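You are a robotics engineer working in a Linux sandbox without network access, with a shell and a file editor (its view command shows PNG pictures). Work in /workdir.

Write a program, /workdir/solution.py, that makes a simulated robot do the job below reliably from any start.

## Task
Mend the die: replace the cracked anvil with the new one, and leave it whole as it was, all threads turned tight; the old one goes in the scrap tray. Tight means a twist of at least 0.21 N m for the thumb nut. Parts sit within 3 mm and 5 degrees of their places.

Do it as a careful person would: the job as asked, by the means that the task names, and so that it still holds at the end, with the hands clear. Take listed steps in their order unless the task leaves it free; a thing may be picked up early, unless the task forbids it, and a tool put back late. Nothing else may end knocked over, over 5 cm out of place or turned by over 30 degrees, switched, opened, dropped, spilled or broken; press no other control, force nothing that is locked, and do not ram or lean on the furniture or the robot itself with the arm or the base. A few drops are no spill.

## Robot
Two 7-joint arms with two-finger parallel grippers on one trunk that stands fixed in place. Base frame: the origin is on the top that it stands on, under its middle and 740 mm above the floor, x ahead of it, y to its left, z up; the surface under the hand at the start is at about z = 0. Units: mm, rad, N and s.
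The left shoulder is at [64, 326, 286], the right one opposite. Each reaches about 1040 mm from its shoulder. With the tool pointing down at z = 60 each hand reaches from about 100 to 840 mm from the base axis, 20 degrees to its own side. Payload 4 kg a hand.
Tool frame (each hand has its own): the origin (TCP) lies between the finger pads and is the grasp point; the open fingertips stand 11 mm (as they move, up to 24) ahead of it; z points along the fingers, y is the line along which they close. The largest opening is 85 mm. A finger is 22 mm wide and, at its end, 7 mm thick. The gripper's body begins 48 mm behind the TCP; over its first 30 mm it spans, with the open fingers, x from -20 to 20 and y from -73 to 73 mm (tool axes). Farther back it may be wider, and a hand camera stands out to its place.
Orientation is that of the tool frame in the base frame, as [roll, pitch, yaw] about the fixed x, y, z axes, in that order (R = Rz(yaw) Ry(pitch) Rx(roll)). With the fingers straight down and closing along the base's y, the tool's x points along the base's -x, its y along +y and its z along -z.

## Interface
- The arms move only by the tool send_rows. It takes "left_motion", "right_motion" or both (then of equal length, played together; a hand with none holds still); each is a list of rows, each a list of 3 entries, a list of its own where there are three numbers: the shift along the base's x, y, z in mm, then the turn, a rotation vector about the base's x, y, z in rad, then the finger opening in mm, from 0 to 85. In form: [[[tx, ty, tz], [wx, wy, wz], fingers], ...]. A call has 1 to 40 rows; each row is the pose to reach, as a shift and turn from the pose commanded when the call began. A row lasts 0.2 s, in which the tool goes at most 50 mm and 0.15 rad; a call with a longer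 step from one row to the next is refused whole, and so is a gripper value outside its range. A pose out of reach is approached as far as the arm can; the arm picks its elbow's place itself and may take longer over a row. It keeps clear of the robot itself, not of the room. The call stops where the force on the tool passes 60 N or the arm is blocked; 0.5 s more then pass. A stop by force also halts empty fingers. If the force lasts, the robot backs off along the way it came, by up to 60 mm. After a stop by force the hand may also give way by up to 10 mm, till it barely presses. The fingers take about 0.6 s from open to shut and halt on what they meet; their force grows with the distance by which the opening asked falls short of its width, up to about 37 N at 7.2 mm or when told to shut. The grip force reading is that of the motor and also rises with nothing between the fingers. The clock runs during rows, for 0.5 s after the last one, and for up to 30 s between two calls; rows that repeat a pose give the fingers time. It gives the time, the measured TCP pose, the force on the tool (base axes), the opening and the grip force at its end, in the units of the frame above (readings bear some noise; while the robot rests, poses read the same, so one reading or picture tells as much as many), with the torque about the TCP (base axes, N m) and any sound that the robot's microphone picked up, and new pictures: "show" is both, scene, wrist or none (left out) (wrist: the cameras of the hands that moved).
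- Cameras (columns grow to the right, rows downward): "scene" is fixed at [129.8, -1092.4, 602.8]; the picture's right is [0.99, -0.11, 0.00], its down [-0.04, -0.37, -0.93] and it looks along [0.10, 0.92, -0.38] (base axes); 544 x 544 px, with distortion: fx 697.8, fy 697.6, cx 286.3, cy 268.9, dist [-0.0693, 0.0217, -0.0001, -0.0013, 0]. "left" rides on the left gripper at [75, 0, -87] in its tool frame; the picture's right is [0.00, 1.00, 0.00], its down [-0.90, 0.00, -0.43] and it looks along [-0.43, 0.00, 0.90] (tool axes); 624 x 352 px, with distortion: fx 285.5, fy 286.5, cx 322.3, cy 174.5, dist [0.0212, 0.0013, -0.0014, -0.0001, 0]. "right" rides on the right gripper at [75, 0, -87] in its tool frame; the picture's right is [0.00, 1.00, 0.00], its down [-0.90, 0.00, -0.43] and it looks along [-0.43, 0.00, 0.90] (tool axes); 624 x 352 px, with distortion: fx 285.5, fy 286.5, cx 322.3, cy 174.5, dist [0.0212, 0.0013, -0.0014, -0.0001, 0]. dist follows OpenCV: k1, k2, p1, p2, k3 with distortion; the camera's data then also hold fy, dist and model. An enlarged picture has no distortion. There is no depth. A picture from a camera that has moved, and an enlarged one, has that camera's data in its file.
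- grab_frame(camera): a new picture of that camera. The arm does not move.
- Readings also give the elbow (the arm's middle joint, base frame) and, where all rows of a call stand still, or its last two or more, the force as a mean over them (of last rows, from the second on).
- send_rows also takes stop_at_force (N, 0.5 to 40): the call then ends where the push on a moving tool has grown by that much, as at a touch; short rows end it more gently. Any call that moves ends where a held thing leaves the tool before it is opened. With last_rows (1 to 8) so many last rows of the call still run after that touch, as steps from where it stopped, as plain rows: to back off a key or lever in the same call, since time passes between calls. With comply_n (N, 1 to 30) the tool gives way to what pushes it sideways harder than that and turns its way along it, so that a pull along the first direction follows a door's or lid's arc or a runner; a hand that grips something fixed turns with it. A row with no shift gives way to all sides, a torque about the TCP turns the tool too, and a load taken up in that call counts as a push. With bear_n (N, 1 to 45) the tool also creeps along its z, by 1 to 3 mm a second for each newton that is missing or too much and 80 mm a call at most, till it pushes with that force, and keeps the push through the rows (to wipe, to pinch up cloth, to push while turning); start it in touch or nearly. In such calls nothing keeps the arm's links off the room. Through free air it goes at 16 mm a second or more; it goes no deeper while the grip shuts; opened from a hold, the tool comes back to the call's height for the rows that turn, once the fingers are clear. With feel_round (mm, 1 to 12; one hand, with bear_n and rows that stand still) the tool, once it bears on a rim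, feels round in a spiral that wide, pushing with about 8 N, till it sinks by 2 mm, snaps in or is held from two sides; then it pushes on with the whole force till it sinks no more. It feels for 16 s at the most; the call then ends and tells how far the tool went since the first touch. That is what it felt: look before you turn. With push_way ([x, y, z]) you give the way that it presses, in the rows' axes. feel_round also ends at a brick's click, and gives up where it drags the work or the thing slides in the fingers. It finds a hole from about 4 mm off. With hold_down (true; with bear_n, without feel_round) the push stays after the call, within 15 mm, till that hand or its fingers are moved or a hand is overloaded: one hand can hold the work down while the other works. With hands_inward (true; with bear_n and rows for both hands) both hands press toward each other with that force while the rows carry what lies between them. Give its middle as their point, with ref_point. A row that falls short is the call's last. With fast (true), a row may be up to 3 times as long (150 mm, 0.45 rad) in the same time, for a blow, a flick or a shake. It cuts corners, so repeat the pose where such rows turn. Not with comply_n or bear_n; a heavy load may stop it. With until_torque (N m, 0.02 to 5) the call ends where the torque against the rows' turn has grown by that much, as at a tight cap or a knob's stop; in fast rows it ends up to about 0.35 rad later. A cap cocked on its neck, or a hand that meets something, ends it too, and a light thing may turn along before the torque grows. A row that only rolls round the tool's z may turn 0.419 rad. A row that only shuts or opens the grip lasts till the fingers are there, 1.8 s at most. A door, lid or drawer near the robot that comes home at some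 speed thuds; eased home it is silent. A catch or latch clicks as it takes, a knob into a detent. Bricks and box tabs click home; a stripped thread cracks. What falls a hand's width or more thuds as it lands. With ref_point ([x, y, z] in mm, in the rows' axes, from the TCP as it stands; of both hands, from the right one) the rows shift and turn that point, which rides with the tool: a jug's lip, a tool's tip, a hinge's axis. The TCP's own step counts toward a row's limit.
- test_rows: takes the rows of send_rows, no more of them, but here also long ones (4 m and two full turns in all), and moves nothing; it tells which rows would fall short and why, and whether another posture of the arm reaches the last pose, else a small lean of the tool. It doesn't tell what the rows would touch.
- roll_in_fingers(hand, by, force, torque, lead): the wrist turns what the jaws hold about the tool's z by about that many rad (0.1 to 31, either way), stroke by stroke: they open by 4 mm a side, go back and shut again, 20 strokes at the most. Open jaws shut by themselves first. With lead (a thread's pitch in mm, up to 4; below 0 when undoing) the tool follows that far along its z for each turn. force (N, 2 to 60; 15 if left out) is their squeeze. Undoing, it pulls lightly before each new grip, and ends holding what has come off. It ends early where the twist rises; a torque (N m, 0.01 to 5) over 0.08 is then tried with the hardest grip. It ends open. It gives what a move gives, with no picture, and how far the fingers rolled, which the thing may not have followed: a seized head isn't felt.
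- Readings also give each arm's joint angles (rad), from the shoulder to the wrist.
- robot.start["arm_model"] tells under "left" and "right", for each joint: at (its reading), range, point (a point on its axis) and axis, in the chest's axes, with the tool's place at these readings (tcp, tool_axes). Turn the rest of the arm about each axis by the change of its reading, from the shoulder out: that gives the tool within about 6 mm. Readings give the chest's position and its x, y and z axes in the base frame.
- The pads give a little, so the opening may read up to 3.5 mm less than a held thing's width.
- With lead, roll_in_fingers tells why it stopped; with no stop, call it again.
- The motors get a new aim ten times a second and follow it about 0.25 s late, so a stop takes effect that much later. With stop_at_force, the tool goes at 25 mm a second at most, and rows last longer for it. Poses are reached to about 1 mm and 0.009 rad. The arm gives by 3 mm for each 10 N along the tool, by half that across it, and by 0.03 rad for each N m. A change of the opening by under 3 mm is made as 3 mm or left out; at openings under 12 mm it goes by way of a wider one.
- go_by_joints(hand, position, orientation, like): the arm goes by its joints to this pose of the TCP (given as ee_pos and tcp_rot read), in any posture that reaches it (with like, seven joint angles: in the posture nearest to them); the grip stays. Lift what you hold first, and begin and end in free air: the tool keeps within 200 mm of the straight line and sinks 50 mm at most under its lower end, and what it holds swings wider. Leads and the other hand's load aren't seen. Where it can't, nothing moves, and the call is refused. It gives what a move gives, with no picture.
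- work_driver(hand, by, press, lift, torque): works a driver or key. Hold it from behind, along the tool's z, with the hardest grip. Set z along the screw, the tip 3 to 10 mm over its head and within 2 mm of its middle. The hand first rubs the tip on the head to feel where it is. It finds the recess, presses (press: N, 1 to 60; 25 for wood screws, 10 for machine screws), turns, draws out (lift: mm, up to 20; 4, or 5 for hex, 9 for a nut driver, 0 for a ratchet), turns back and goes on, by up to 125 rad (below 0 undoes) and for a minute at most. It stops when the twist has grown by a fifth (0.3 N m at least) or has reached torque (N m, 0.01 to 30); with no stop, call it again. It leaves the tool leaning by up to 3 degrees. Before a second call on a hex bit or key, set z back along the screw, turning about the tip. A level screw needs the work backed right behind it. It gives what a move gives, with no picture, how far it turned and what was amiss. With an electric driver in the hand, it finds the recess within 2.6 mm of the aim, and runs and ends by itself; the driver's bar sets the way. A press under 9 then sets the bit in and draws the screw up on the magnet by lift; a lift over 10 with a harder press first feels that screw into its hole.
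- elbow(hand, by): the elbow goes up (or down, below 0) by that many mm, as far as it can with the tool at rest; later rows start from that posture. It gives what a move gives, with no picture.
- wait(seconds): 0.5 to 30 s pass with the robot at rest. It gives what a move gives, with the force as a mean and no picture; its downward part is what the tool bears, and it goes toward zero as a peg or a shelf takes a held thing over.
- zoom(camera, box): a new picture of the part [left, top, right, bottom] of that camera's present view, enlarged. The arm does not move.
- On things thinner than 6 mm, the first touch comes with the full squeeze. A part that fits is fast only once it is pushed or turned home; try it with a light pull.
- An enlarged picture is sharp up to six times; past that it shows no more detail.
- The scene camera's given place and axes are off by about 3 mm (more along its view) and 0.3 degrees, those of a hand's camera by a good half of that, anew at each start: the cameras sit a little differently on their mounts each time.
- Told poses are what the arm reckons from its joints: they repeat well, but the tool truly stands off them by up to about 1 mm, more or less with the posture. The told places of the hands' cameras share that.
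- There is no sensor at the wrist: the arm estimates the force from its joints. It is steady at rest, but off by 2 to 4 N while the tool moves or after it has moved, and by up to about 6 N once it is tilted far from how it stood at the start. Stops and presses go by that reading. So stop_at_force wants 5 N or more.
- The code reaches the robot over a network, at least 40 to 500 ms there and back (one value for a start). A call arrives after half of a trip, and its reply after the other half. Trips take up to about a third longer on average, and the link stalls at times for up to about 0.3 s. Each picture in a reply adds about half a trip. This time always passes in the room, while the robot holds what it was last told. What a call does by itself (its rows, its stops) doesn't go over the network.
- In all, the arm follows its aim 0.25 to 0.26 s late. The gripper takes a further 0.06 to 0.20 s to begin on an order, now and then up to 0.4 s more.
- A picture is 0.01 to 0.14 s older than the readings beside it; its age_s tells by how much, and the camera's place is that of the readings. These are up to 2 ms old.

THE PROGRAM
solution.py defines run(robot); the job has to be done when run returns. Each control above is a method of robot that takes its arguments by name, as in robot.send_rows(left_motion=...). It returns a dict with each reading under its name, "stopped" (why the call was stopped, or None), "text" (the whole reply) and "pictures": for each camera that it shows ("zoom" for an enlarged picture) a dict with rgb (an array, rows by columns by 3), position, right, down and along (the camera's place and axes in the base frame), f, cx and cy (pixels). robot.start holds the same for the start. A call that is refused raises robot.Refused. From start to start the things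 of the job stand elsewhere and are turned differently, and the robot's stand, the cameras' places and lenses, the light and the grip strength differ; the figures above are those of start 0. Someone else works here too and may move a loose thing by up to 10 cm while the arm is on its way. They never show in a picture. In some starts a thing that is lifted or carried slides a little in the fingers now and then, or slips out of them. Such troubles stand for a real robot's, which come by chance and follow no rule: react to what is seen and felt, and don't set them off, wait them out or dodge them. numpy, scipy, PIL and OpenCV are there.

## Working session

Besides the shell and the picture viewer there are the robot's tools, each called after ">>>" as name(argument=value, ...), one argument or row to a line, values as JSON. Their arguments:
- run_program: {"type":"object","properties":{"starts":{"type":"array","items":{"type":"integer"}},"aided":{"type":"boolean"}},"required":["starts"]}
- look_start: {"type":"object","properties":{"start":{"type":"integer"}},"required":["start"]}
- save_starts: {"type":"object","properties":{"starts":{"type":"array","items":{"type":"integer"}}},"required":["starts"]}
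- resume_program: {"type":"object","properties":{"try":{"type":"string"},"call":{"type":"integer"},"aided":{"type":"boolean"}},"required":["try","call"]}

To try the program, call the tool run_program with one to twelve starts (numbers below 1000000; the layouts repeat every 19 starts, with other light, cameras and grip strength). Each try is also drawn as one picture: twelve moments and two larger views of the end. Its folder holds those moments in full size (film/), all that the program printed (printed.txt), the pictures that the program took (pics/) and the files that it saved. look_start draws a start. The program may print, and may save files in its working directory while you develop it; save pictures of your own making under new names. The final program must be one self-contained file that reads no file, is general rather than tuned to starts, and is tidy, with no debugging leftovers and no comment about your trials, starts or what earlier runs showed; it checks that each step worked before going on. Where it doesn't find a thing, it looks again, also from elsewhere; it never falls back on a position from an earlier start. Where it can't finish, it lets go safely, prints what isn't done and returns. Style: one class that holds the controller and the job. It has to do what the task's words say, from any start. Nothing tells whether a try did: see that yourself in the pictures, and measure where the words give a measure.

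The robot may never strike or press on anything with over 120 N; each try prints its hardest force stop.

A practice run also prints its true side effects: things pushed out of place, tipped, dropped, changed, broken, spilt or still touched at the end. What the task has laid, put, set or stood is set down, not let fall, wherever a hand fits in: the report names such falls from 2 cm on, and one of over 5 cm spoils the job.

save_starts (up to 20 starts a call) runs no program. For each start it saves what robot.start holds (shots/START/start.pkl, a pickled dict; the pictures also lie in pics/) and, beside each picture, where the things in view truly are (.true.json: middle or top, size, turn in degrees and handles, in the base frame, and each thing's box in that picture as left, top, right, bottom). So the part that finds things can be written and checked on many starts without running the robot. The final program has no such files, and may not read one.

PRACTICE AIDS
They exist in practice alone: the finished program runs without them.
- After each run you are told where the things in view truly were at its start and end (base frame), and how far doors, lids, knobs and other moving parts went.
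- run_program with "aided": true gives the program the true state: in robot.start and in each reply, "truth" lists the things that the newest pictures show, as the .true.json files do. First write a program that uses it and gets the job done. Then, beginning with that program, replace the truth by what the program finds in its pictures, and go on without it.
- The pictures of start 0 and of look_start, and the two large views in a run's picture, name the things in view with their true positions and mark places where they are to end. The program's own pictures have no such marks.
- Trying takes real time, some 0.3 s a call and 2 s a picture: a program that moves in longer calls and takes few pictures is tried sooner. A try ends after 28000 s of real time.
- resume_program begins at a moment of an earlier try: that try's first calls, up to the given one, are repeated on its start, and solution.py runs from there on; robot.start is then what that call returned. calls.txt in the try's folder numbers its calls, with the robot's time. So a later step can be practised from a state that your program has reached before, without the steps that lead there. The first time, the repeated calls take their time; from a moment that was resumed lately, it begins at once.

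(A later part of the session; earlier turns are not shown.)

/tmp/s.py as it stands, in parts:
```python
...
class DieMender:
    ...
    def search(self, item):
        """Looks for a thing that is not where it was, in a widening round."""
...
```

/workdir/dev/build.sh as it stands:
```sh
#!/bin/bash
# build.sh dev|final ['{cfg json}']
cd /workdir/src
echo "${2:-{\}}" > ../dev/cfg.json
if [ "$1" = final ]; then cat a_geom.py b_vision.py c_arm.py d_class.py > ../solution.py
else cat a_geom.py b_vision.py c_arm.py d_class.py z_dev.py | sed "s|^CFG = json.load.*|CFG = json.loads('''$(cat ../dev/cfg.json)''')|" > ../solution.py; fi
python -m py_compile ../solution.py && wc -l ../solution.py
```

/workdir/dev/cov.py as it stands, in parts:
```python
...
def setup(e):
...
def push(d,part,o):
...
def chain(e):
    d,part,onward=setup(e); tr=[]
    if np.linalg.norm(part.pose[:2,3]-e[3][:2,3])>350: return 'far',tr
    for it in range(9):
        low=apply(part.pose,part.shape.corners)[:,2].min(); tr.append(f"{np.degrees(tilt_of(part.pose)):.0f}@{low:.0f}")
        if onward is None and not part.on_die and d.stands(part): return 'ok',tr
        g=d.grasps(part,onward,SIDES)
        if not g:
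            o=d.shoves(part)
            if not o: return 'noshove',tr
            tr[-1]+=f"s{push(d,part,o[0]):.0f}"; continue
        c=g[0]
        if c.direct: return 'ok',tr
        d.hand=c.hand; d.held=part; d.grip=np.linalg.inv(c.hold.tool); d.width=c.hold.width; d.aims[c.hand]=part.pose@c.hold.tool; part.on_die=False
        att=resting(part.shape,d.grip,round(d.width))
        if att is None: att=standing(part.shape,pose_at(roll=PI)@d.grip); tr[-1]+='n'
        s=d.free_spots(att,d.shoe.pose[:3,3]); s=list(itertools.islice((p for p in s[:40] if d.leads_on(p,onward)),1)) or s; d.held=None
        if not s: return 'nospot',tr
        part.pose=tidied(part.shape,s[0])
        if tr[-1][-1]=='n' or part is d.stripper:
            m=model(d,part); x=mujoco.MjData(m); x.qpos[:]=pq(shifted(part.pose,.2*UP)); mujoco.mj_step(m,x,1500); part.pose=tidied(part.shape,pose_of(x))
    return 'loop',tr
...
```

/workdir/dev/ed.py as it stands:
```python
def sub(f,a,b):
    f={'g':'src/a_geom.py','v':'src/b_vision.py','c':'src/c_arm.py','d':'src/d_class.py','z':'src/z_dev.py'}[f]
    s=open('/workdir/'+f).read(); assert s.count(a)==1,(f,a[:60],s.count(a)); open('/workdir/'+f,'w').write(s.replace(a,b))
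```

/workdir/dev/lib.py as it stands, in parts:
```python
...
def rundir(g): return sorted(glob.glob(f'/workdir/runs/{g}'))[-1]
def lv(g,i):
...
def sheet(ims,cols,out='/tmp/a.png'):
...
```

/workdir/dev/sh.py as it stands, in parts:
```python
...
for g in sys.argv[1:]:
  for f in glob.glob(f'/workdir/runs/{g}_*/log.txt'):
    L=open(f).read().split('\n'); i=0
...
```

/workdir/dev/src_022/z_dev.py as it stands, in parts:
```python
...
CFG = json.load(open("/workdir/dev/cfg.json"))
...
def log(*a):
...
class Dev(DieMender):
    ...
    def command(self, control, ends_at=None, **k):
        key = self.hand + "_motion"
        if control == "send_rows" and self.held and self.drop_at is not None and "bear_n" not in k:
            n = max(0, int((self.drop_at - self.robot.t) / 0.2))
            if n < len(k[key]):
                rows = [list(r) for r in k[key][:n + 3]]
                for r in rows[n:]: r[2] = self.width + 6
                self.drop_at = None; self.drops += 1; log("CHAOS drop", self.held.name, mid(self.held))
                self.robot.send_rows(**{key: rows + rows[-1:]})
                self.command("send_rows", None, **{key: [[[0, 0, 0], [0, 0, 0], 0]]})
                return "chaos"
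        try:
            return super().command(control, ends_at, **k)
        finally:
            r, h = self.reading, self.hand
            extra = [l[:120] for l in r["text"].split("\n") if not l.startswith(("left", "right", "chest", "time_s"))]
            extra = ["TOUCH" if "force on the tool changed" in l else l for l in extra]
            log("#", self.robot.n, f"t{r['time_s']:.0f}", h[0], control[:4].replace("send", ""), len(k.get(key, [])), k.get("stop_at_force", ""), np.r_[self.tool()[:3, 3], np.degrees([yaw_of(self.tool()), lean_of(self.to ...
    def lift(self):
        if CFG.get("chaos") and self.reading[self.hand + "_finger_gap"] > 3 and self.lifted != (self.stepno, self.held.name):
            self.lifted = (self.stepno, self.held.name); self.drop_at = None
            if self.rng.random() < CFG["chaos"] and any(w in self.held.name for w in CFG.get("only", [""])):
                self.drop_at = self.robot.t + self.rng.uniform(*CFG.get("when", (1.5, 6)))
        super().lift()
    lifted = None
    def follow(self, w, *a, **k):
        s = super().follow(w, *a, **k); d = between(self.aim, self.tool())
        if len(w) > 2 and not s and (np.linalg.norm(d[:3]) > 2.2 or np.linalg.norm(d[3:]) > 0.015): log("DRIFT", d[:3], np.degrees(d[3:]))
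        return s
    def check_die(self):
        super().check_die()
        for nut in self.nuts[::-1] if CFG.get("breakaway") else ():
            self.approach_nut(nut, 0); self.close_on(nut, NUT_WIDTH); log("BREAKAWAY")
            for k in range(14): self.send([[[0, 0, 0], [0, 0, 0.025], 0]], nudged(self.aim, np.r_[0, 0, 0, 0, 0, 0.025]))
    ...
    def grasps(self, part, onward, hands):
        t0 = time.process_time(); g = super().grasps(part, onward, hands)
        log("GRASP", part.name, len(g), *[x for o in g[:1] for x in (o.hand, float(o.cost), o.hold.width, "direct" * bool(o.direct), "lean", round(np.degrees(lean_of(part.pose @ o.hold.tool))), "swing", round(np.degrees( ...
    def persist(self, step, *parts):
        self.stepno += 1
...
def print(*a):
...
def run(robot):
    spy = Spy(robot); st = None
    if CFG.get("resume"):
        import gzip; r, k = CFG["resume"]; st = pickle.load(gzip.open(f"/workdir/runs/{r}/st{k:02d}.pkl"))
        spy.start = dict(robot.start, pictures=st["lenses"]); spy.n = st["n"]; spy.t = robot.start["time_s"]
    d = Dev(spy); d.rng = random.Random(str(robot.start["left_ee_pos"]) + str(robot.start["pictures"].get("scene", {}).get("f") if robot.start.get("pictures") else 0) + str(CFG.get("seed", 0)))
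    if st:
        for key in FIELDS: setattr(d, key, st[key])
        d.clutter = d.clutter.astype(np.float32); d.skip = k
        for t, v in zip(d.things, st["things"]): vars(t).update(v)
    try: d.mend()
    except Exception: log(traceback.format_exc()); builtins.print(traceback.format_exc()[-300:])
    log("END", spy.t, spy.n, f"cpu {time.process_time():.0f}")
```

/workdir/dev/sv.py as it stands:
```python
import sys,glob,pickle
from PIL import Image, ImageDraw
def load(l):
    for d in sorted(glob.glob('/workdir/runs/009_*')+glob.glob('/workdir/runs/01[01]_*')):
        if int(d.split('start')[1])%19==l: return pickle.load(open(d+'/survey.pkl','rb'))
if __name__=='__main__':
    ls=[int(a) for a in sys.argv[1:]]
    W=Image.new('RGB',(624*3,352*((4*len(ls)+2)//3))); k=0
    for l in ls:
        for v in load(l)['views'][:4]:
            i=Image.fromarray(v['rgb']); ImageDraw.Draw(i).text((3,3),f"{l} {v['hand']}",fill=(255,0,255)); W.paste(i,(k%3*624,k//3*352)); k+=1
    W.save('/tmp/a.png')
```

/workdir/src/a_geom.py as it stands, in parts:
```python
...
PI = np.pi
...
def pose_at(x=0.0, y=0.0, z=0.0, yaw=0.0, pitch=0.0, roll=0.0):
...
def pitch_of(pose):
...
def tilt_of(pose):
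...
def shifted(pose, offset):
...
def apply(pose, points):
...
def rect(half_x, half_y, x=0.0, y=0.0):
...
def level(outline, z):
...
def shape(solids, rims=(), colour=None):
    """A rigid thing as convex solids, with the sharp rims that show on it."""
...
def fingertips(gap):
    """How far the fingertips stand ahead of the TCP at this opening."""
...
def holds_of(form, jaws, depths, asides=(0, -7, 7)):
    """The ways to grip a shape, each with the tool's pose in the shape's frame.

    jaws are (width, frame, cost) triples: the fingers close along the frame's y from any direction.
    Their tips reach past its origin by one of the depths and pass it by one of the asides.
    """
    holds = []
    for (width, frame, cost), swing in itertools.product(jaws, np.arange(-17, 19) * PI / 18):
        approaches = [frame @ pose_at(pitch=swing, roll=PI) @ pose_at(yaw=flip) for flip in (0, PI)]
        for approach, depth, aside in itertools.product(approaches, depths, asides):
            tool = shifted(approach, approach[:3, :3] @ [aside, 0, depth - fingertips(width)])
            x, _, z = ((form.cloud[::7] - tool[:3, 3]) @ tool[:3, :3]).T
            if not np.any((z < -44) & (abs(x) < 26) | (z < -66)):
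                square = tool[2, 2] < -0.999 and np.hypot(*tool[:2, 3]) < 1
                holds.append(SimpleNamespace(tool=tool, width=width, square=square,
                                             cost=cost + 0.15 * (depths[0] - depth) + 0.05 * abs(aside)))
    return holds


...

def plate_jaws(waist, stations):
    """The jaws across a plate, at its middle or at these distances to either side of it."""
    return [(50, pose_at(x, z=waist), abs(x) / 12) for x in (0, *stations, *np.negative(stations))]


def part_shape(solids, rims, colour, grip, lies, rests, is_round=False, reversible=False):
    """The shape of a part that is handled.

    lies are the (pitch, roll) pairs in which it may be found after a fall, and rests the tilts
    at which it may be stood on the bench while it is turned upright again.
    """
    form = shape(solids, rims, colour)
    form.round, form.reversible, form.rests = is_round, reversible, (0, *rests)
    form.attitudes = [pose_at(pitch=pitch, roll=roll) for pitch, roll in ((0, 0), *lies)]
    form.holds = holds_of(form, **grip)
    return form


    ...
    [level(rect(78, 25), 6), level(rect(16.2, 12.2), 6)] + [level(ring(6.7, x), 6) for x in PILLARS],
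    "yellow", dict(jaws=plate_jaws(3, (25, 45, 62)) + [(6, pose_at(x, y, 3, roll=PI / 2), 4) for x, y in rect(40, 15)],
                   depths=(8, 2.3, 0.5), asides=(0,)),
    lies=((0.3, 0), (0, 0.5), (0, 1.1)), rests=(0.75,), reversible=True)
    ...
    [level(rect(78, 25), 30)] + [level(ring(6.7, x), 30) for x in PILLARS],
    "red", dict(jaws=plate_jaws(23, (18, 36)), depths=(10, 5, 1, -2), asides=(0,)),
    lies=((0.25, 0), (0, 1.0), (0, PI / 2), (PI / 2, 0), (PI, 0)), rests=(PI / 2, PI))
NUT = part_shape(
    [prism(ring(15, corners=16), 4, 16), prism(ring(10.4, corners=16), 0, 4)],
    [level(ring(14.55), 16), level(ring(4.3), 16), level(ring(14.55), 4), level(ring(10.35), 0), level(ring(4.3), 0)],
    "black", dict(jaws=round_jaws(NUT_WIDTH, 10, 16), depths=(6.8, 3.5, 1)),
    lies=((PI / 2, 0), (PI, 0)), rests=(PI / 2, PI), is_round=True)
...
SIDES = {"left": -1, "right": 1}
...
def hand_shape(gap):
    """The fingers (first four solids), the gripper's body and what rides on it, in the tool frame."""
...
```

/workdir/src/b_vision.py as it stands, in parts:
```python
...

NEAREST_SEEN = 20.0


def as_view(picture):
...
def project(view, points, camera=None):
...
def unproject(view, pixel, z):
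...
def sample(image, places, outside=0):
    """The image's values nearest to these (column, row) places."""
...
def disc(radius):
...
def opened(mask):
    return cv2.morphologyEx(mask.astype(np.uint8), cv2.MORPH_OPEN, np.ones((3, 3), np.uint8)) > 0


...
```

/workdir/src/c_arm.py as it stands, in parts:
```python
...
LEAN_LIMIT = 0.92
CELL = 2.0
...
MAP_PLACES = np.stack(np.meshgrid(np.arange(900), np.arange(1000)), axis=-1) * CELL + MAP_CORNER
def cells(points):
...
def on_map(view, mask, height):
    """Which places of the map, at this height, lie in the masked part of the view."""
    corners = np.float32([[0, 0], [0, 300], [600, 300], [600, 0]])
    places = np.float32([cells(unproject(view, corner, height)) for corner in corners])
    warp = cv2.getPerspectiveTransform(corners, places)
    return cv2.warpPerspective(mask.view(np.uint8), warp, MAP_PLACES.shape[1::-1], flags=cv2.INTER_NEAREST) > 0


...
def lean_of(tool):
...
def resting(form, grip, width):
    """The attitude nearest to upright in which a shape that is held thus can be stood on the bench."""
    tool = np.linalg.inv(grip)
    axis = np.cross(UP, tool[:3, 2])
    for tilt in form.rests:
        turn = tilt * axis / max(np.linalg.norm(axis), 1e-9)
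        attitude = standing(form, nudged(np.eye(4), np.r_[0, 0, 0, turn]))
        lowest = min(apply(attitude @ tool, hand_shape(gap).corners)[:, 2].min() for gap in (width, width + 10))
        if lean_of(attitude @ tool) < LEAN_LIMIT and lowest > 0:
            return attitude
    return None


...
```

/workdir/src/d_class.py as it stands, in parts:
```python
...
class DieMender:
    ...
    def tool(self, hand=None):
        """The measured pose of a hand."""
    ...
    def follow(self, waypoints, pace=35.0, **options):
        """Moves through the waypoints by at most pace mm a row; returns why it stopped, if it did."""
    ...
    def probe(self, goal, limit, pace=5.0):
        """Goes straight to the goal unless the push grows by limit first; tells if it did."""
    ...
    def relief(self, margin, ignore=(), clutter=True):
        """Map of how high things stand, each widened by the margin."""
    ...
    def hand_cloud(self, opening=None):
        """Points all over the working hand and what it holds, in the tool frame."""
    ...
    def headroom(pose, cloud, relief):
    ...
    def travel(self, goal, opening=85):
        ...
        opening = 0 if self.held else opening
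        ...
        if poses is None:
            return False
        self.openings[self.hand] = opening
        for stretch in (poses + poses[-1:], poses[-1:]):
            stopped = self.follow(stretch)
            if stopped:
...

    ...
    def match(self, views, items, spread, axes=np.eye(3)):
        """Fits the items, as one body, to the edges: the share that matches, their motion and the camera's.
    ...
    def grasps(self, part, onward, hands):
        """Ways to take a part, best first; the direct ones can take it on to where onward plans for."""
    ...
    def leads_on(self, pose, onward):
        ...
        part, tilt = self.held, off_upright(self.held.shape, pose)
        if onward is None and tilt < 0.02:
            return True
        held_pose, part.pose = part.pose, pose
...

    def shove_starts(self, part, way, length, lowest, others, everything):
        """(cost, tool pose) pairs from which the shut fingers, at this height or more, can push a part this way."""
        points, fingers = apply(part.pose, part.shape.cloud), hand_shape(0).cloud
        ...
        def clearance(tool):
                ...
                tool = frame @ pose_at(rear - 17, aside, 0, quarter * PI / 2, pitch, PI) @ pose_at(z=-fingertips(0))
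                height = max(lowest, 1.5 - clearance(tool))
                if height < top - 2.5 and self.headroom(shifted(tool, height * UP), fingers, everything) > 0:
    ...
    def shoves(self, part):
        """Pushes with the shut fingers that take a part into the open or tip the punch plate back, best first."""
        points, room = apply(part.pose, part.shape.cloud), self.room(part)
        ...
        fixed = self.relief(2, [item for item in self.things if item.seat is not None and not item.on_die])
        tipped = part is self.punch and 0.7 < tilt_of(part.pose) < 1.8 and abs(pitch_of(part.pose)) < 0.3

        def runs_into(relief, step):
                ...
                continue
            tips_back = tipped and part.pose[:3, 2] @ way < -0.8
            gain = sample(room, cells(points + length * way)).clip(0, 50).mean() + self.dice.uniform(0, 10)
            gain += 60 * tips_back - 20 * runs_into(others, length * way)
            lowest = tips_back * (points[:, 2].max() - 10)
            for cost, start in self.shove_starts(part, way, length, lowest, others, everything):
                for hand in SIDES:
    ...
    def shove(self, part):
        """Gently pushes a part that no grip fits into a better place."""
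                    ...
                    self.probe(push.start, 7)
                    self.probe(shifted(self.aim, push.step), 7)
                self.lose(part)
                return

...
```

View /tmp/a.png

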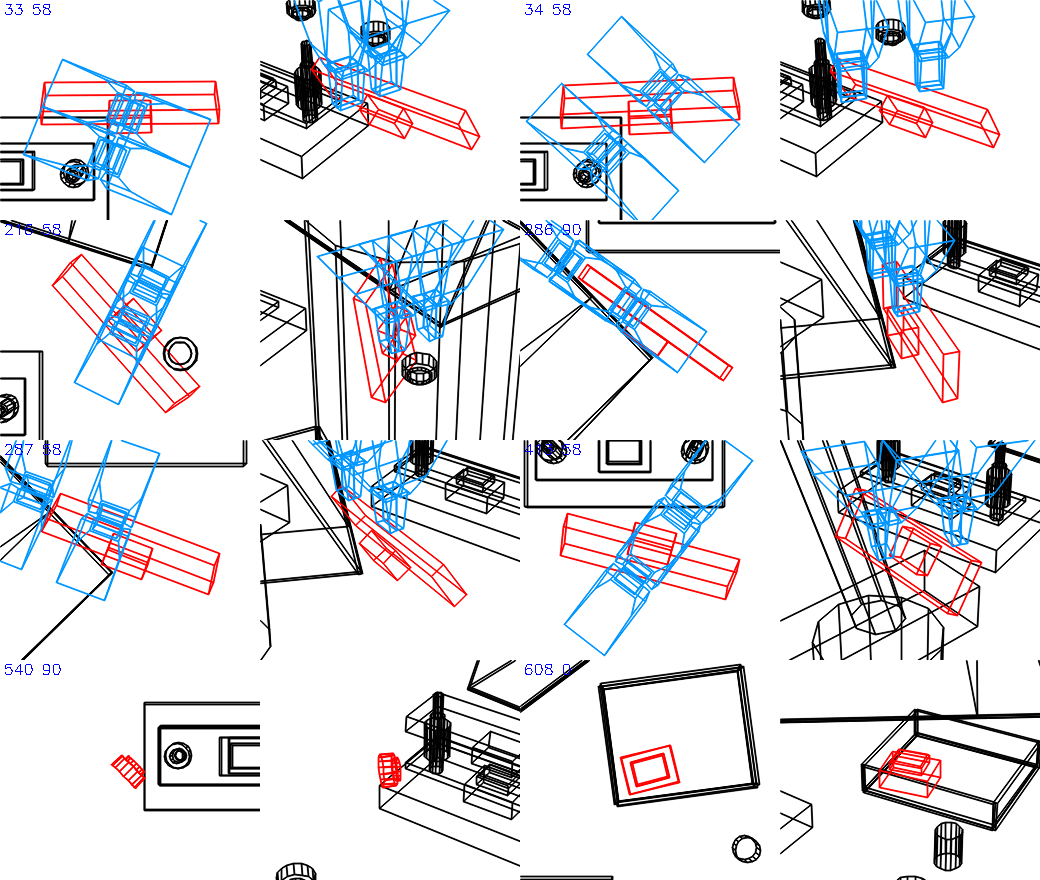

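```bash
cd /workdir && python - <<'E'
exec(open('dev/ed.py').read())
sub('g','''            x, _, z = ((form.cloud[::7] - tool[:3, 3]) @ tool[:3, :3]).T
            if not np.any((z < -44) & (abs(x) < 26) | (z < -66)):
''','''            x, y, z = ((form.cloud[::7] - tool[:3, 3]) @ tool[:3, :3]).T
            at_fingers = (abs(x) < 14) & (abs(y) > width / 2 + 2) & (z < fingertips(width) + 3)
            if not np.any(at_fingers | (z < -44) & (abs(x) < 26) | (z < -66)):
''')
sub('g','''def plate_jaws(waist, stations):
    """The jaws across a plate, at its middle or at these distances to either side of it."""
    return [(50, pose_at(x, z=waist), abs(x) / 12) for x in (0, *stations, *np.negative(stations))]
''','''def plate_jaws(waist, thickness, stations):
    """The jaws for a plate: across it, at its middle or this far to either side, or over a long edge."""
    return ([(50, pose_at(x, z=waist), abs(x) / 12) for x in (0, *stations, *np.negative(stations))]
            + [(thickness, pose_at(x, y, waist, roll=PI / 2), 4) for x, y in rect(37, 15)])
''')
sub('g','''dict(jaws=plate_jaws(3, (25, 45, 62)) + [(6, pose_at(x, y, 3, roll=PI / 2), 4) for x, y in rect(40, 15)],
                   depths=(8, 2.3, 0.5), asides=(0,)),''','''dict(jaws=plate_jaws(3, 6, (25, 45, 62)), depths=(8, 2.3, 0.5), asides=(0,)),''')
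sub('g','plate_jaws(23, (18, 36))','plate_jaws(23, 14, (18, 36))')
sub('g','''(PI / 2, 0), (PI, 0)), rests=(PI / 2, PI))
NUT''','''(PI / 2, 0), (PI, 0)), rests=(0.53, PI / 2, PI))
NUT''')
sub('g','''    at which it may be stood on the bench while it is turned upright again.
''','''    at which it may be put on the bench while it is turned upright again; from the small ones it settles.
''')
sub('c','''        if lean_of(attitude @ tool) < LEAN_LIMIT and lowest > 0:''','''        settles = 0 < tilt < 1
        if lean_of(attitude @ tool) < LEAN_LIMIT + 0.15 * settles and lowest > 0 and not (settles and width > 20):''')
sub('d','''    def shove_starts(self, part, way, length, lowest, others, everything):
        """(cost, tool pose) pairs from which the shut fingers, at this height or more, can push a part this way."""''','''    def shove_starts(self, part, way, length, others, everything):
        """(cost, tool pose) pairs from which the shut fingers can push a part this way."""''')
sub('d','height = max(lowest, 1.5 - clearance(tool))','height = 1.5 - clearance(tool)')
sub('d','''take a part into the open or tip the punch plate back, best first''','''take a part into the open, best first''')
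sub('d','''        tipped = part is self.punch and 0.7 < tilt_of(part.pose) < 1.8 and abs(pitch_of(part.pose)) < 0.3
''','')
sub('d','''            tips_back = tipped and part.pose[:3, 2] @ way < -0.8
''','')
sub('d','''            gain += 60 * tips_back - 20 * runs_into(others, length * way)
            lowest = tips_back * (points[:, 2].max() - 10)
''','''            gain -= 20 * runs_into(others, length * way)
''')
sub('d','way, length, lowest, others, everything):','way, length, others, everything):')
sub('d','''        if onward is None and tilt < 0.02:
            return True''','''        if 0.02 < tilt < 1 or onward is None and tilt < 1:
            return True''')
s=open('dev/cov.py').read()
s=s.replace("or part is d.stripper:","or part is d.stripper or part is d.punch:")
open('dev/cov.py','w').write(s)
E
cd dev; cp cov.pkl cov1.pkl; export OMP_NUM_THREADS=1 OPENBLAS_NUM_THREADS=1; time timeout 500 python cov.py all punch; python - <<'E'
from cov import *
D=pickle.load(open('drops.pkl','rb')); d,part,on=setup(D[540]); print(D[540][:3],part.pose[:3,3].round(),len(d.grasps(part,on,SIDES)))
c=cells(part.pose[:3,3]).astype(int); print(d.relief(2,[part])[c[1]-30:c[1]+30:5,c[0]-30:c[0]+30:5].round())
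E
```

```text
punch plate 90 {'ok': 80, 'nospot': 10} steps {2: 5, 4: 4, 1: 52, 3: 17, 5: 2}
    33:nos:58@0 34:nos:58@0 119:nos:60@0 134:nos:60@0 216:nos:58@0 286:nos:90@0 300:nos:58@0 369:nos:90@0 413:nos:58@0 495:nos:90@0
('022_start7', 14, 'thumb nut 1') [ 475. -155.   15.] 0
[[  0.   0.   0.   0.   0.   0.   0.   0.   0.  70.   0.   0.]
 [  0.   0.   0.   0.   0.   0.   0.   0.   0.  70.   0.   0.]
 [  0.   0.   0.   0.   0.   0.   0.   0.   0.  70.   0.   0.]
 [  0.   0.   0.   0.   0.   0.   0.   0.   0.  70.   0.   0.]
 [  0.   0.   0.   0.   0.   0.   0.   0.  35.  35.  16.   0.]
 [  0.   0.   0.   0.   0.   0.   0.   0.   0.   0.   0.   0.]
 [  0.   0.   0.   0.   0.   0.   0.   0.   0.   0.   0.   0.]
 [  0.  24.  24.  24.  24.  24.  24.  24.  24.  24.  24.   0.]
 [  0.  24.  24.  86.  86.  86.  86.  86.  86.  24.  24.   0.]
 [  0.  24.   0.  85.  86.  86.  86.  86.  86.  24.  24.   0.]
 [  0.  24.   0.  86.  86.  86. 101.  86.  86.  24.  24.   0.]
 [  0.  24.   0.  86.  86.  86.  86.  86.  86.  24.  24.   0.]]
real	0m48.429s
user	1m31.605s
sys	0m0.426s
```

```bash
cd /workdir && grep -n "hand_shape(85).cloud\], self.relief(14)" -A8 src/d_class.py && grep -n "def relief" -A10 src/d_class.py && pgrep -fa cov.py
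```

```text
685:        cloud, relief = np.r_[hand_shape(round(self.width) + 10).cloud, hand_shape(85).cloud], self.relief(14)
686-        spots = []
687-        for price, k, pose in sorted(options, key=lambda option: option[0]):
688-            pose = shifted(pose, np.r_[places[k], 0])
689-            tool = pose @ np.linalg.inv(self.grip)
690-            strain = effort(self.hand, tool, 45) - 5 * lean_of(tool)
691-            if strain < np.inf and abs(polar(self.hand, tool)[2]) < 2.4 and self.headroom(tool, cloud, relief) > -4:
692-                spots.append((price + 40 * strain, pose))
693-                if len(spots) > 1000:
144:    def relief(self, margin, ignore=(), clutter=True):
145-        """Map of how high things stand, each widened by the margin."""
146-        heights = self.clutter * clutter
147-        for item in self.placed_things(ignore):
148-            points = apply(item.pose, item.shape.cloud)
149-            col, row = np.rint(cells(points)).astype(int).clip(0, np.array(heights.shape[::-1]) - 1).T
150-            np.maximum.at(heights, (row, col), points[:, 2].astype(np.float32))
151-        return cv2.dilate(heights, disc(round(margin / CELL)))
152-
153-    def safe_relief(self, margin):
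154-        """The relief that the hand keeps over on its way."""
```

```bash
cd /workdir && python - <<'E'
exec(open('dev/ed.py').read())
sub('d','''        return cv2.dilate(heights, disc(round(margin / CELL)))
''','''        return cv2.dilate(cv2.morphologyEx(heights, cv2.MORPH_CLOSE, SQUARE), disc(round(margin / CELL)))
''')
sub('v','''NEAREST_SEEN = 20.0
''','''NEAREST_SEEN = 20.0
SQUARE = np.ones((3, 3), np.uint8)
''')
sub('v','cv2.MORPH_OPEN, np.ones((3, 3), np.uint8))','cv2.MORPH_OPEN, SQUARE)')
sub('d','''        cloud, relief = np.r_[hand_shape(round(self.width) + 10).cloud, hand_shape(85).cloud], self.relief(14)
''','''        gaps = [round(self.width) + 10] + [85] * (tilt_of(attitude) < 0.02 and tilt_of(self.grip) > 3)
        cloud, relief = np.concatenate([hand_shape(gap).cloud for gap in gaps]), self.relief(14)
''')
E
cd dev; export OMP_NUM_THREADS=1 OPENBLAS_NUM_THREADS=1; time timeout 500 python cov.py all punch
```

```text
multiprocessing.pool.RemoteTraceback: 
"""
Traceback (most recent call last):
  File "/workdir/dev/cov.py", line 43, in chain
    s=d.free_spots(att,d.shoe.pose[:3,3]); s=list(itertools.islice((p for p in s[:40] if d.leads_on(p,onward)),1)) or s; d.held=None
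  File "<string>", line 1293, in free_spots
TypeError: can't multiply sequence by non-int of type 'numpy.bool'
"""

The above exception was the direct cause of the following exception:

Traceback (most recent call last):
  File "/workdir/dev/cov.py", line 53, in <module>
    with Pool(2) as P: R=P.map(chain,[D[i] for i in idx],1)
                         ~~~~~^^^^^^^^^^^^^^^^^^^^^^^^^^^^^
TypeError: can't multiply sequence by non-int of type 'numpy.bool'

real	0m13.737s
user	0m24.436s
sys	0m0.306s
```

```bash
cd /workdir && python - <<'E'
exec(open('dev/ed.py').read())
sub('d','''        gaps = [round(self.width) + 10] + [85] * (tilt_of(attitude) < 0.02 and tilt_of(self.grip) > 3)
        cloud, relief = np.concatenate([hand_shape(gap).cloud for gap in gaps]), self.relief(14)
''','''        cloud, relief = hand_shape(round(self.width) + 10).cloud, self.relief(14)
        if tilt_of(attitude) < 1e-3:
            cloud = np.r_[cloud, hand_shape(85).cloud]
''')
E
cd dev; export OMP_NUM_THREADS=1 OPENBLAS_NUM_THREADS=1; time timeout 500 python cov.py all punch 2>&1 | tail -3
```

```text
punch plate 90 {'ok': 90} steps {2: 15, 4: 4, 1: 52, 3: 17, 5: 2}
    
real	0m43.260s
user	1m21.891s
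sys	0m0.427s
```

```bash
cd /workdir && python - <<'E'
exec(open('dev/ed.py').read())
sub('c','''    corners = np.float32([[0, 0], [0, 300], [600, 300], [600, 0]])
    places = np.float32([cells(unproject(view, corner, height)) for corner in corners])
    warp = cv2.getPerspectiveTransform(corners, places)
    return cv2.warpPerspective(mask.view(np.uint8), warp, MAP_PLACES.shape[1::-1], flags=cv2.INTER_NEAREST) > 0
''','''    eye = view.camera[:3, 3]
    near = np.hypot(*(MAP_PLACES - eye[:2]).T).T < 2.2 * (eye[2] - height)
    near[near] = sample(mask, project(view, level(MAP_PLACES[near], height)))
    return near
''')
sub('d','''        self.openings[self.hand] = opening
        for stretch in (poses + poses[-1:], poses[-1:]):
''','''        if opening > self.gap + 3 and self.headroom(self.aim, self.hand_cloud(opening), self.relief(4)) < 0:
            self.follow(poses[:2])
            poses = poses[1:]
        self.openings[self.hand] = opening
        for stretch in (poses + poses[-1:], poses[-1:]):
''')
sub('d','''                    self.probe(shifted(self.aim, push.step), 7)
''','''                    self.probe(shifted(self.aim, push.step), 7)
                    self.probe(shifted(self.aim, -push.step / 15) @ pose_at(z=-40), 20)
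''')
E
cd dev && python t4.py 0 2 14 | cut -c1-150 && python - <<'E'
from lib import *
ims=[]
for r in ('022_start1','022_start2','022_start7','022_start10','022_start15','022_start18','023_start41','023_start54','021_start14'):
    L=open(rundir(r)+'/log.txt').read(); s=L[L.index('STEP 9 '):L.index('STEP 10 ')]
    i=int(re.findall(r'MEAS \[(\d+)\] die',s)[-1]); v=lv(r,i); c=project(v,apply(v.poses['die'],[0,0,30])).astype(int)
    im=cv2.copyMakeBorder(v.rgb,200,200,200,200,0)[c[1]+200-100:c[1]+300,c[0]+200-160:c[0]+360].copy(); ims.append(im)
sheet(ims,3)
E
```

```text
0 1 scrap 0.87/0.44 punch 0.79/0.00 leafl 0.90/0.00 new a 0.65/0.00 | e4,0 e4,0 e3,-1 e6,0 right clut1813 4.2s
2 1 scrap 0.79/0.48 punch 0.82/0.00 leafl 0.89/0.64 new a 0.76/0.00 | @39,-148 e1,1 e1,-1 e2,0 left clut5503 4.6s
14 1 scrap 0.90/0.47 punch 0.82/0.00 leafl 0.83/0.00 new a 0.76/0.00 | e0,-0 e2,0 e1,1 e1,0 left clut36094 5.0sTraceback (most recent call last):
  File "<stdin>", line 5, in <module>
IndexError: list index out of range
```

View /tmp/a.png

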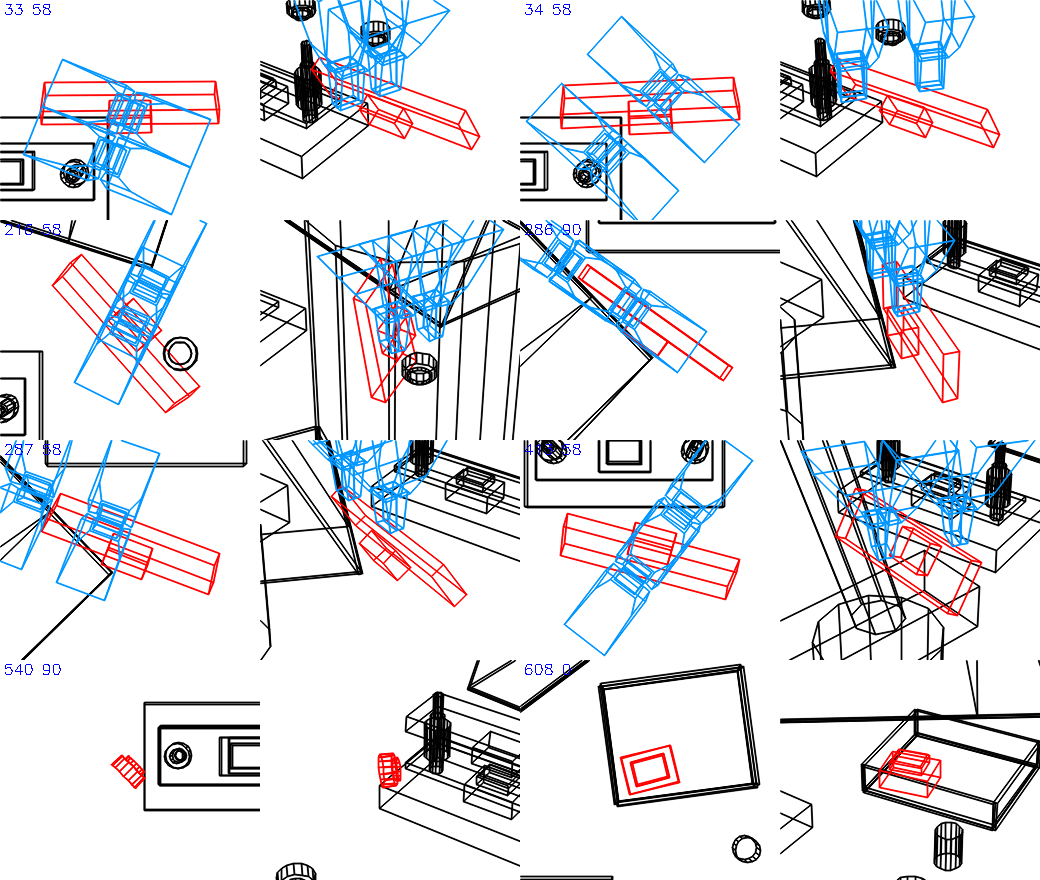

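```bash
cd /workdir/dev && python - <<'E'
from lib import *
ims=[]
for r in ('022_start1','022_start2','022_start7','022_start10','022_start15','022_start18','023_start41','023_start54','023_start50'):
    L=open(rundir(r)+'/log.txt').read(); s=L[L.index('STEP 9 '):L.index('STEP 10 ')]
    i=int(re.findall(r'MEAS \[(\d+)\] die',s)[-1]); v=lv(r,i); c=project(v,apply(v.poses['die'],[0,0,30])).astype(int)
    im=cv2.copyMakeBorder(v.rgb,200,200,200,200,0)[c[1]+200-100:c[1]+300,c[0]+200-160:c[0]+360].copy(); ims.append(im)
sheet(ims,3)
E
```

```text
(no output)
```

View /tmp/a.png

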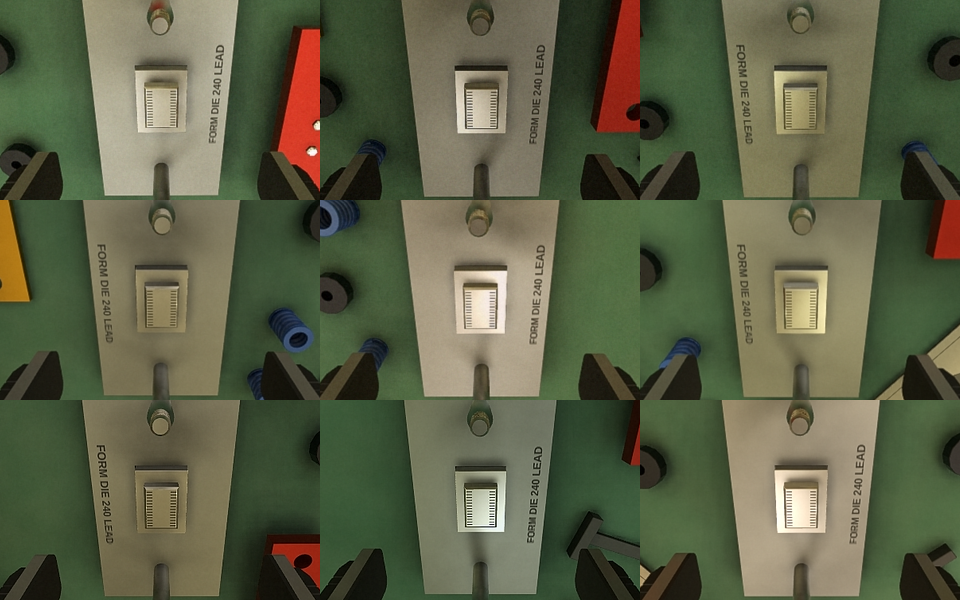

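```bash
cd /workdir && python - <<'E'
exec(open('dev/ed.py').read())
sub('z','''            n = max(0, int((self.drop_at - self.robot.t) / 0.2))
''','''            n = max(0, int((self.drop_at - self.robot.t) / 0.2))
            if self.drop_r:
                side = [np.hypot(*(self.held.pose[:2, 3] + r[0][:2] - self.shoe.pose[:2, 3])) > self.drop_r for r in [[[0, 0, 0]]] + k[key]]
                n = max(0, side.index(not side[0]) - 2) if (not side[0]) in side else 999
''')
sub('z','''        if CFG.get("chaos") and self.reading[self.hand + "_finger_gap"] > 3 and self.lifted != (self.stepno, self.held.name):
            self.lifted = (self.stepno, self.held.name); self.drop_at = None
''','''        self.lifts[self.stepno] = self.lifts.get(self.stepno, 0) + 1
        if CFG.get("chaos") and self.reading[self.hand + "_finger_gap"] > 3 and self.lifts[self.stepno] <= CFG.get("repeat", 1):
            self.drop_at = None
            self.drop_r = self.rng.random() < CFG.get("near", 0) and self.rng.uniform(*CFG.get("radius", (68, 130) if abs(self.held.seat[0, 3]) else (10, 110)))
''')
sub('z','''    lifted = None
''','''    lifts = {}; drop_r = 0
    def shove(self, part):
        o = self.shoves(part); log("SHOVE", part.name, len(o), *[x for p in o[:1] for x in (p.hand, float(p.cost), p.start[:3, 3], p.step, round(np.degrees(lean_of(p.start))))]); super().shove(part)
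    def leads_on(self, pose, onward):
        self.mute = True
        try: return super().leads_on(pose, onward)
        finally: self.mute = False
    mute = False
''')
sub('z','''        log("GRASP", part.name,''','''        if not self.mute: log("GRASP", part.name,''')
sub('z','''for o in g[:1] for x in (o.hand, float(o.cost), o.hold.width, "direct" * bool(o.direct), "lean", round(np.degrees(lean_of(part.pose @ o.hold.tool))), "swing", round(np.degrees(lean_of(o.hold.tool))))], f"{time.process_time()-t0:.0f}s"); return g''','''for o in g[:1] for x in (o.hand, float(o.cost), o.hold.width, "direct" * bool(o.direct), "lean", round(np.degrees(lean_of(part.pose @ o.hold.tool))), "swing", round(np.degrees(lean_of(o.hold.tool))))], f"{time.process_time()-t0:.0f}s")
        return g''')
sub('z','''    d = Dev(spy);''','''    Dev.lifts = {}; d = Dev(spy);''')
E
cat > dev/sm.sh <<'E'
#!/bin/bash
# sm.sh BATCH : per run, the drops (true rest pose z/tilt), inspections gone wrong and setbacks
python - "$1" <<'P'
import sys,glob,re
for d in sorted(glob.glob(f'/workdir/runs/{sys.argv[1]}_*')):
    out=[];step=0;last=None
    def add(x):
        global last
        if last!=step: out.append(f'\n  {step}:'); last=step
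        out.append(x)
    L=open(d+'/log.txt').read().split('\n')
    for l in L:
        if l.startswith('STEP'): step=l.split()[1]
        elif l.startswith('CHAOS'): add('drop')
        elif l.startswith('SHOVE'): add('SHOVE'+re.search(r' (\d+)( left| right|$)',l)[1])
        elif l.startswith('INSP'):
            m=re.search(r'\[([^]]*)\] true\[([^]]*)\]',l)
            if m:
                a,b=[[float(x) for x in g.split(',')] for g in m.groups()]; e=sum((p-q)**2 for p,q in zip(a[:3],b[:3]))**.5
                dt=abs(a[4]-b[4]); dt=min(dt,abs(180-a[4]-b[4])) if 'spring' in l or 'stripper' in l else dt
                add(f'({a[4]:.0f}@{a[2]:.0f}'+(f' !{e:.0f}mm,true{b[4]:.0f}@{b[2]:.0f}' if e>3 or dt>8 else '')+')')
            else: add('(?)')
        elif l.startswith('PRINT Setback'):
            t=re.sub(r'the |(thumb nut|spring) \d|cracked anvil|new anvil|\w+ plate|\.$','',l[15:]).replace('  ',' ').strip()
            add('slip' if 'slipped' in t else '<'+t[:45]+'>')
        elif re.match('REFUSED|Traceback|[A-Za-z]*Error|DRIFT',l): add(l[:70])
        elif l.startswith('PRINT'): add(l[6:40])
    s=' '.join(out).replace('drop slip','d'); s=re.sub(r'(<[^>]*> )\1+',r'\1.. ',s)
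    print('==',d.split('_')[-1],L[-2][:30],'|'.join(x.strip()[:int(__import__("os").environ.get("W",330))] for x in s.split('\n')))
P
E
dev/build.sh dev '{"chaos":0.7,"when":[1.0,5.5],"near":0.75,"seed":2}'
```

```text
1864 ../solution.py
```

>>> run_program(
  starts=[43,46,50,51,47,49],
  aided=true,
)

```text
start 43: the program ran to its end; ended at 722 s after 347 calls; force stops 0; side effects: none; picture: runs/024_start43/film.png
truly, at the start (base frame, mm): die shoe middle [152.0, 132.0, 50.0], turned -72.0 degrees; anvil middle [293.0, -3.0, 14.0], turned -131.0 degrees; stripper plate middle [152.0, 132.0, 37.0], turned -72.0 degrees; die spring middle [172.0, 73.0, 56.0], turned -72.0 degrees; punch plate middle [152.0, 132.0, 71.0], turned -72.0 degrees; thumb nut middle [133.0, 190.0, 94.0], turned -72.0 degrees; thumb nut middle [172.0, 73.0, 94.0], turned -72.0 degrees; scrap tray inside top [123.0, -144.0, 4.0], turned -115.0 degrees; die leaflet middle [502.0, 76.0, 133.0], turned -70.0 degrees; card block middle [370.0, 550.0, 7.0], turned -178.0 degrees; alcohol dispenser middle [530.0, 770.0, 46.0], turned 176.0 degrees; stripper rest middle [195.0, 370.0, 6.0], turned -90.0 degrees
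truly, at the end (base frame, mm): die shoe middle [152.0, 131.0, 50.0], turned -72.0 degrees; anvil middle [293.0, -3.0, 14.0], turned -131.0 degrees; stripper plate middle [153.0, 132.0, 37.0], turned -72.0 degrees; die spring middle [133.0, 190.0, 56.0], turned -72.0 degrees; die spring middle [172.0, 73.0, 56.0], turned -72.0 degrees; punch plate middle [237.0, 534.0, 15.0], turned 180.0 degrees; thumb nut middle [198.0, 233.0, 8.0], turned 96.0 degrees; thumb nut middle [332.0, 128.0, 8.0], turned 104.0 degrees; cracked anvil middle [152.0, 131.0, 30.0], turned -72.0 degrees; scrap tray inside top [123.0, -144.0, 4.0], turned -115.0 degrees; card block middle [370.0, 550.0, 7.0], turned -178.0 degrees
Not done: take off the punch plate, take off the spring 2, take off th

start 46: the program ran to its end; ended at 1888 s after 820 calls; force stops 0; side effects: none; picture: runs/024_start46/film.png
truly, at the start (base frame, mm): die shoe middle [601.0, 117.0, 50.0], turned 101.0 degrees; anvil middle [401.0, -83.0, 14.0], turned -114.0 degrees; stripper plate middle [601.0, 117.0, 37.0], turned 101.0 degrees; die spring middle [614.0, 56.0, 56.0], turned 101.0 degrees; die spring middle [589.0, 177.0, 56.0], turned 101.0 degrees; punch plate middle [601.0, 117.0, 71.0], turned 101.0 degrees; thumb nut middle [614.0, 56.0, 94.0], turned 101.0 degrees; thumb nut middle [589.0, 177.0, 94.0], turned 101.0 degrees; cracked anvil middle [601.0, 117.0, 29.0], turned 101.0 degrees; scrap tray inside top [439.0, 166.0, 4.0], turned -27.0 degrees; die leaflet middle [190.0, 51.0, 133.0], turned 97.0 degrees; scrap tray middle [439.0, 166.0, 14.0], turned -27.0 degrees; stripper rest middle [505.0, -220.0, 6.0], turned 90.0 degrees
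truly, at the end (base frame, mm): die shoe middle [601.0, 116.0, 50.0], turned 101.0 degrees; anvil middle [602.0, 116.0, 30.0], turned -79.0 degrees; stripper plate middle [602.0, 116.0, 37.0], turned 101.0 degrees; die spring middle [614.0, 55.0, 56.0], turned 51.0 degrees; die spring middle [589.0, 177.0, 56.0], turned 86.0 degrees; punch plate middle [602.0, 116.0, 71.0], turned 101.0 degrees; thumb nut middle [614.0, 56.0, 94.0], turned -121.0 degrees; thumb nut middle [589.0, 177.0, 94.0], turned 99.0 degrees; cracked anvil middle [439.0, 166.0, 18.0], turned 153.0 degrees; scrap tray inside top [439.0, 166.0, 4.0], turned -27.0 degrees
The die is mended.

start 50: the program ran to its end; ended at 1456 s after 847 calls; force stops 1, the hardest at 60 N; side effects: none; picture: runs/024_start50/film.png
truly, at the start (base frame, mm): die shoe middle [418.0, -200.0, 50.0], turned 49.0 degrees; anvil middle [650.0, -34.0, 14.0], turned 15.0 degrees; stripper plate middle [418.0, -200.0, 37.0], turned 49.0 degrees; die spring middle [377.0, -247.0, 56.0], turned 49.0 degrees; die spring middle [459.0, -154.0, 56.0], turned 49.0 degrees; punch plate middle [418.0, -200.0, 71.0], turned 49.0 degrees; thumb nut middle [377.0, -247.0, 94.0], turned 49.0 degrees; thumb nut middle [459.0, -154.0, 94.0], turned 49.0 degrees; cracked anvil middle [418.0, -200.0, 29.0], turned 49.0 degrees; scrap tray middle [385.0, 28.0, 14.0], turned 57.0 degrees; stripper rest middle [455.0, -370.0, 6.0], turned 90.0 degrees; card block middle [280.0, -550.0, 7.0], turned 2.0 degrees; die leaflet middle [177.0, -52.0, 133.0], turned 86.0 degrees
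truly, at the end (base frame, mm): die shoe middle [418.0, -199.0, 50.0], turned 49.0 degrees; anvil middle [418.0, -199.0, 29.0], turned 50.0 degrees; stripper plate middle [418.0, -198.0, 37.0], turned 50.0 degrees; die spring middle [377.0, -246.0, 56.0], turned 64.0 degrees; die spring middle [458.0, -151.0, 56.0], turned 150.0 degrees; punch plate middle [417.0, -199.0, 71.0], turned 49.0 degrees; thumb nut middle [377.0, -246.0, 94.0], turned -164.0 degrees; thumb nut middle [458.0, -152.0, 94.0], turned 87.0 degrees; cracked anvil middle [388.0, 38.0, 18.0], turned -122.0 degrees; scrap tray inside top [385.0, 28.0, 4.0], turned 57.0 degrees
The die is mended.

start 51: the program ran to its end; ended at 1798 s after 970 calls; force stops 0; side effects: none; picture: runs/024_start51/film.png
truly, at the start (base frame, mm): die shoe middle [608.0, -235.0, 50.0], turned 76.0 degrees; anvil middle [789.0, -113.0, 14.0], turned 178.0 degrees; stripper plate middle [608.0, -235.0, 37.0], turned 76.0 degrees; die spring middle [593.0, -295.0, 56.0], turned 76.0 degrees; die spring middle [623.0, -174.0, 56.0], turned 76.0 degrees; punch plate middle [608.0, -235.0, 71.0], turned 76.0 degrees; thumb nut middle [593.0, -295.0, 94.0], turned 76.0 degrees; thumb nut middle [623.0, -174.0, 94.0], turned 76.0 degrees; cracked anvil middle [608.0, -235.0, 29.0], turned 76.0 degrees; scrap tray inside top [946.0, -59.0, 4.0], turned 34.0 degrees; stripper rest middle [430.0, -105.0, 6.0], turned 0.0 degrees; die leaflet middle [650.0, 235.0, 133.0], turned -11.0 degrees; card block middle [250.0, 70.0, 7.0], turned -88.0 degrees
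truly, at the end (base frame, mm): die shoe middle [608.0, -235.0, 50.0], turned 76.0 degrees; anvil middle [608.0, -235.0, 29.0], turned 76.0 degrees; stripper plate middle [608.0, -235.0, 37.0], turned 76.0 degrees; die spring middle [593.0, -296.0, 56.0], turned 76.0 degrees; die spring middle [623.0, -175.0, 56.0], turned 98.0 degrees; punch plate middle [607.0, -234.0, 71.0], turned 76.0 degrees; thumb nut middle [593.0, -295.0, 94.0], turned 153.0 degrees; thumb nut middle [623.0, -174.0, 94.0], turned 132.0 degrees; cracked anvil middle [953.0, -59.0, 18.0], turned 12.0 degrees; scrap tray inside top [946.0, -59.0, 4.0], turned 34.0 degrees
The die is mended.

start 47: the program ran to its end; ended at 3019 s after 1462 calls; force stops 0; side effects: none; picture: runs/024_start47/film.png
truly, at the start (base frame, mm): die shoe middle [311.0, 91.0, 50.0], turned -69.0 degrees; anvil middle [162.0, -1.0, 14.0], turned -56.0 degrees; stripper plate middle [311.0, 91.0, 37.0], turned -69.0 degrees; die spring middle [288.0, 149.0, 56.0], turned -69.0 degrees; die spring middle [333.0, 33.0, 56.0], turned -69.0 degrees; punch plate middle [311.0, 91.0, 71.0], turned -69.0 degrees; thumb nut middle [288.0, 149.0, 94.0], turned -69.0 degrees; thumb nut middle [333.0, 33.0, 94.0], turned -69.0 degrees; cracked anvil middle [311.0, 91.0, 29.0], turned -69.0 degrees; scrap tray inside top [235.0, -175.0, 4.0], turned 41.0 degrees; die leaflet middle [581.0, 42.0, 133.0], turned -108.0 degrees; card block middle [370.0, 450.0, 7.0], turned -178.0 degrees; scrap tray middle [235.0, -175.0, 14.0], turned 41.0 degrees; stripper rest middle [195.0, 270.0, 6.0], turned -90.0 degrees
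truly, at the end (base frame, mm): die shoe middle [311.0, 91.0, 50.0], turned -69.0 degrees; anvil middle [311.0, 92.0, 30.0], turned -69.0 degrees; stripper plate middle [311.0, 92.0, 37.0], turned -69.0 degrees; die spring middle [289.0, 149.0, 56.0], turned 82.0 degrees; die spring middle [334.0, 34.0, 56.0], turned -40.0 degrees; punch plate middle [312.0, 91.0, 71.0], turned -69.0 degrees; thumb nut middle [289.0, 149.0, 94.0], turned -6.0 degrees; thumb nut middle [333.0, 33.0, 94.0], turned -164.0 degrees; cracked anvil middle [237.0, -174.0, 18.0], turned -139.0 degrees; scrap tray inside top [235.0, -175.0, 4.0], turned 41.0 degrees; card block middle [370.0, 450.0, 7.0], turned -178.0 degrees; alcohol dispenser middle [530.0, 670.0, 46.0], turned 176.0 degrees
The die is mended.

start 49: the program ran to its end; ended at 1710 s after 836 calls; force stops 0; side effects: none; picture: runs/024_start49/film.png
truly, at the start (base frame, mm): die shoe middle [510.0, 95.0, 50.0], turned -101.0 degrees; anvil middle [392.0, 80.0, 14.0], turned -43.0 degrees; stripper plate middle [510.0, 95.0, 37.0], turned -101.0 degrees; die spring middle [521.0, 156.0, 56.0], turned -101.0 degrees; die spring middle [498.0, 34.0, 56.0], turned -101.0 degrees; punch plate middle [510.0, 95.0, 71.0], turned -101.0 degrees; thumb nut middle [521.0, 156.0, 94.0], turned -101.0 degrees; thumb nut middle [498.0, 34.0, 94.0], turned -101.0 degrees; cracked anvil middle [510.0, 95.0, 29.0], turned -101.0 degrees; scrap tray inside top [179.0, 121.0, 4.0], turned 140.0 degrees; die leaflet middle [570.0, -222.0, 133.0], turned -170.0 degrees; stripper rest middle [670.0, 105.0, 6.0], turned -180.0 degrees; scrap tray middle [179.0, 121.0, 14.0], turned 140.0 degrees
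truly, at the end (base frame, mm): die shoe middle [510.0, 95.0, 50.0], turned -101.0 degrees; anvil middle [391.0, 81.0, 14.0], turned -44.0 degrees; stripper plate middle [510.0, 94.0, 37.0], turned -101.0 degrees; die spring middle [520.0, 156.0, 56.0], turned -108.0 degrees; die spring middle [498.0, 34.0, 56.0], turned -100.0 degrees; punch plate middle [201.0, -64.0, 15.0], turned 171.0 degrees; thumb nut middle [356.0, 177.0, 8.0], turned 81.0 degrees; thumb nut middle [320.0, 20.0, 8.0], turned 141.0 degrees; cracked anvil middle [510.0, 95.0, 30.0], turned -101.0 degrees; scrap tray inside top [179.0, 121.0, 4.0], turned 140.0 degrees
Not done: take off the punch plate, take off the spring 2, take off th
```

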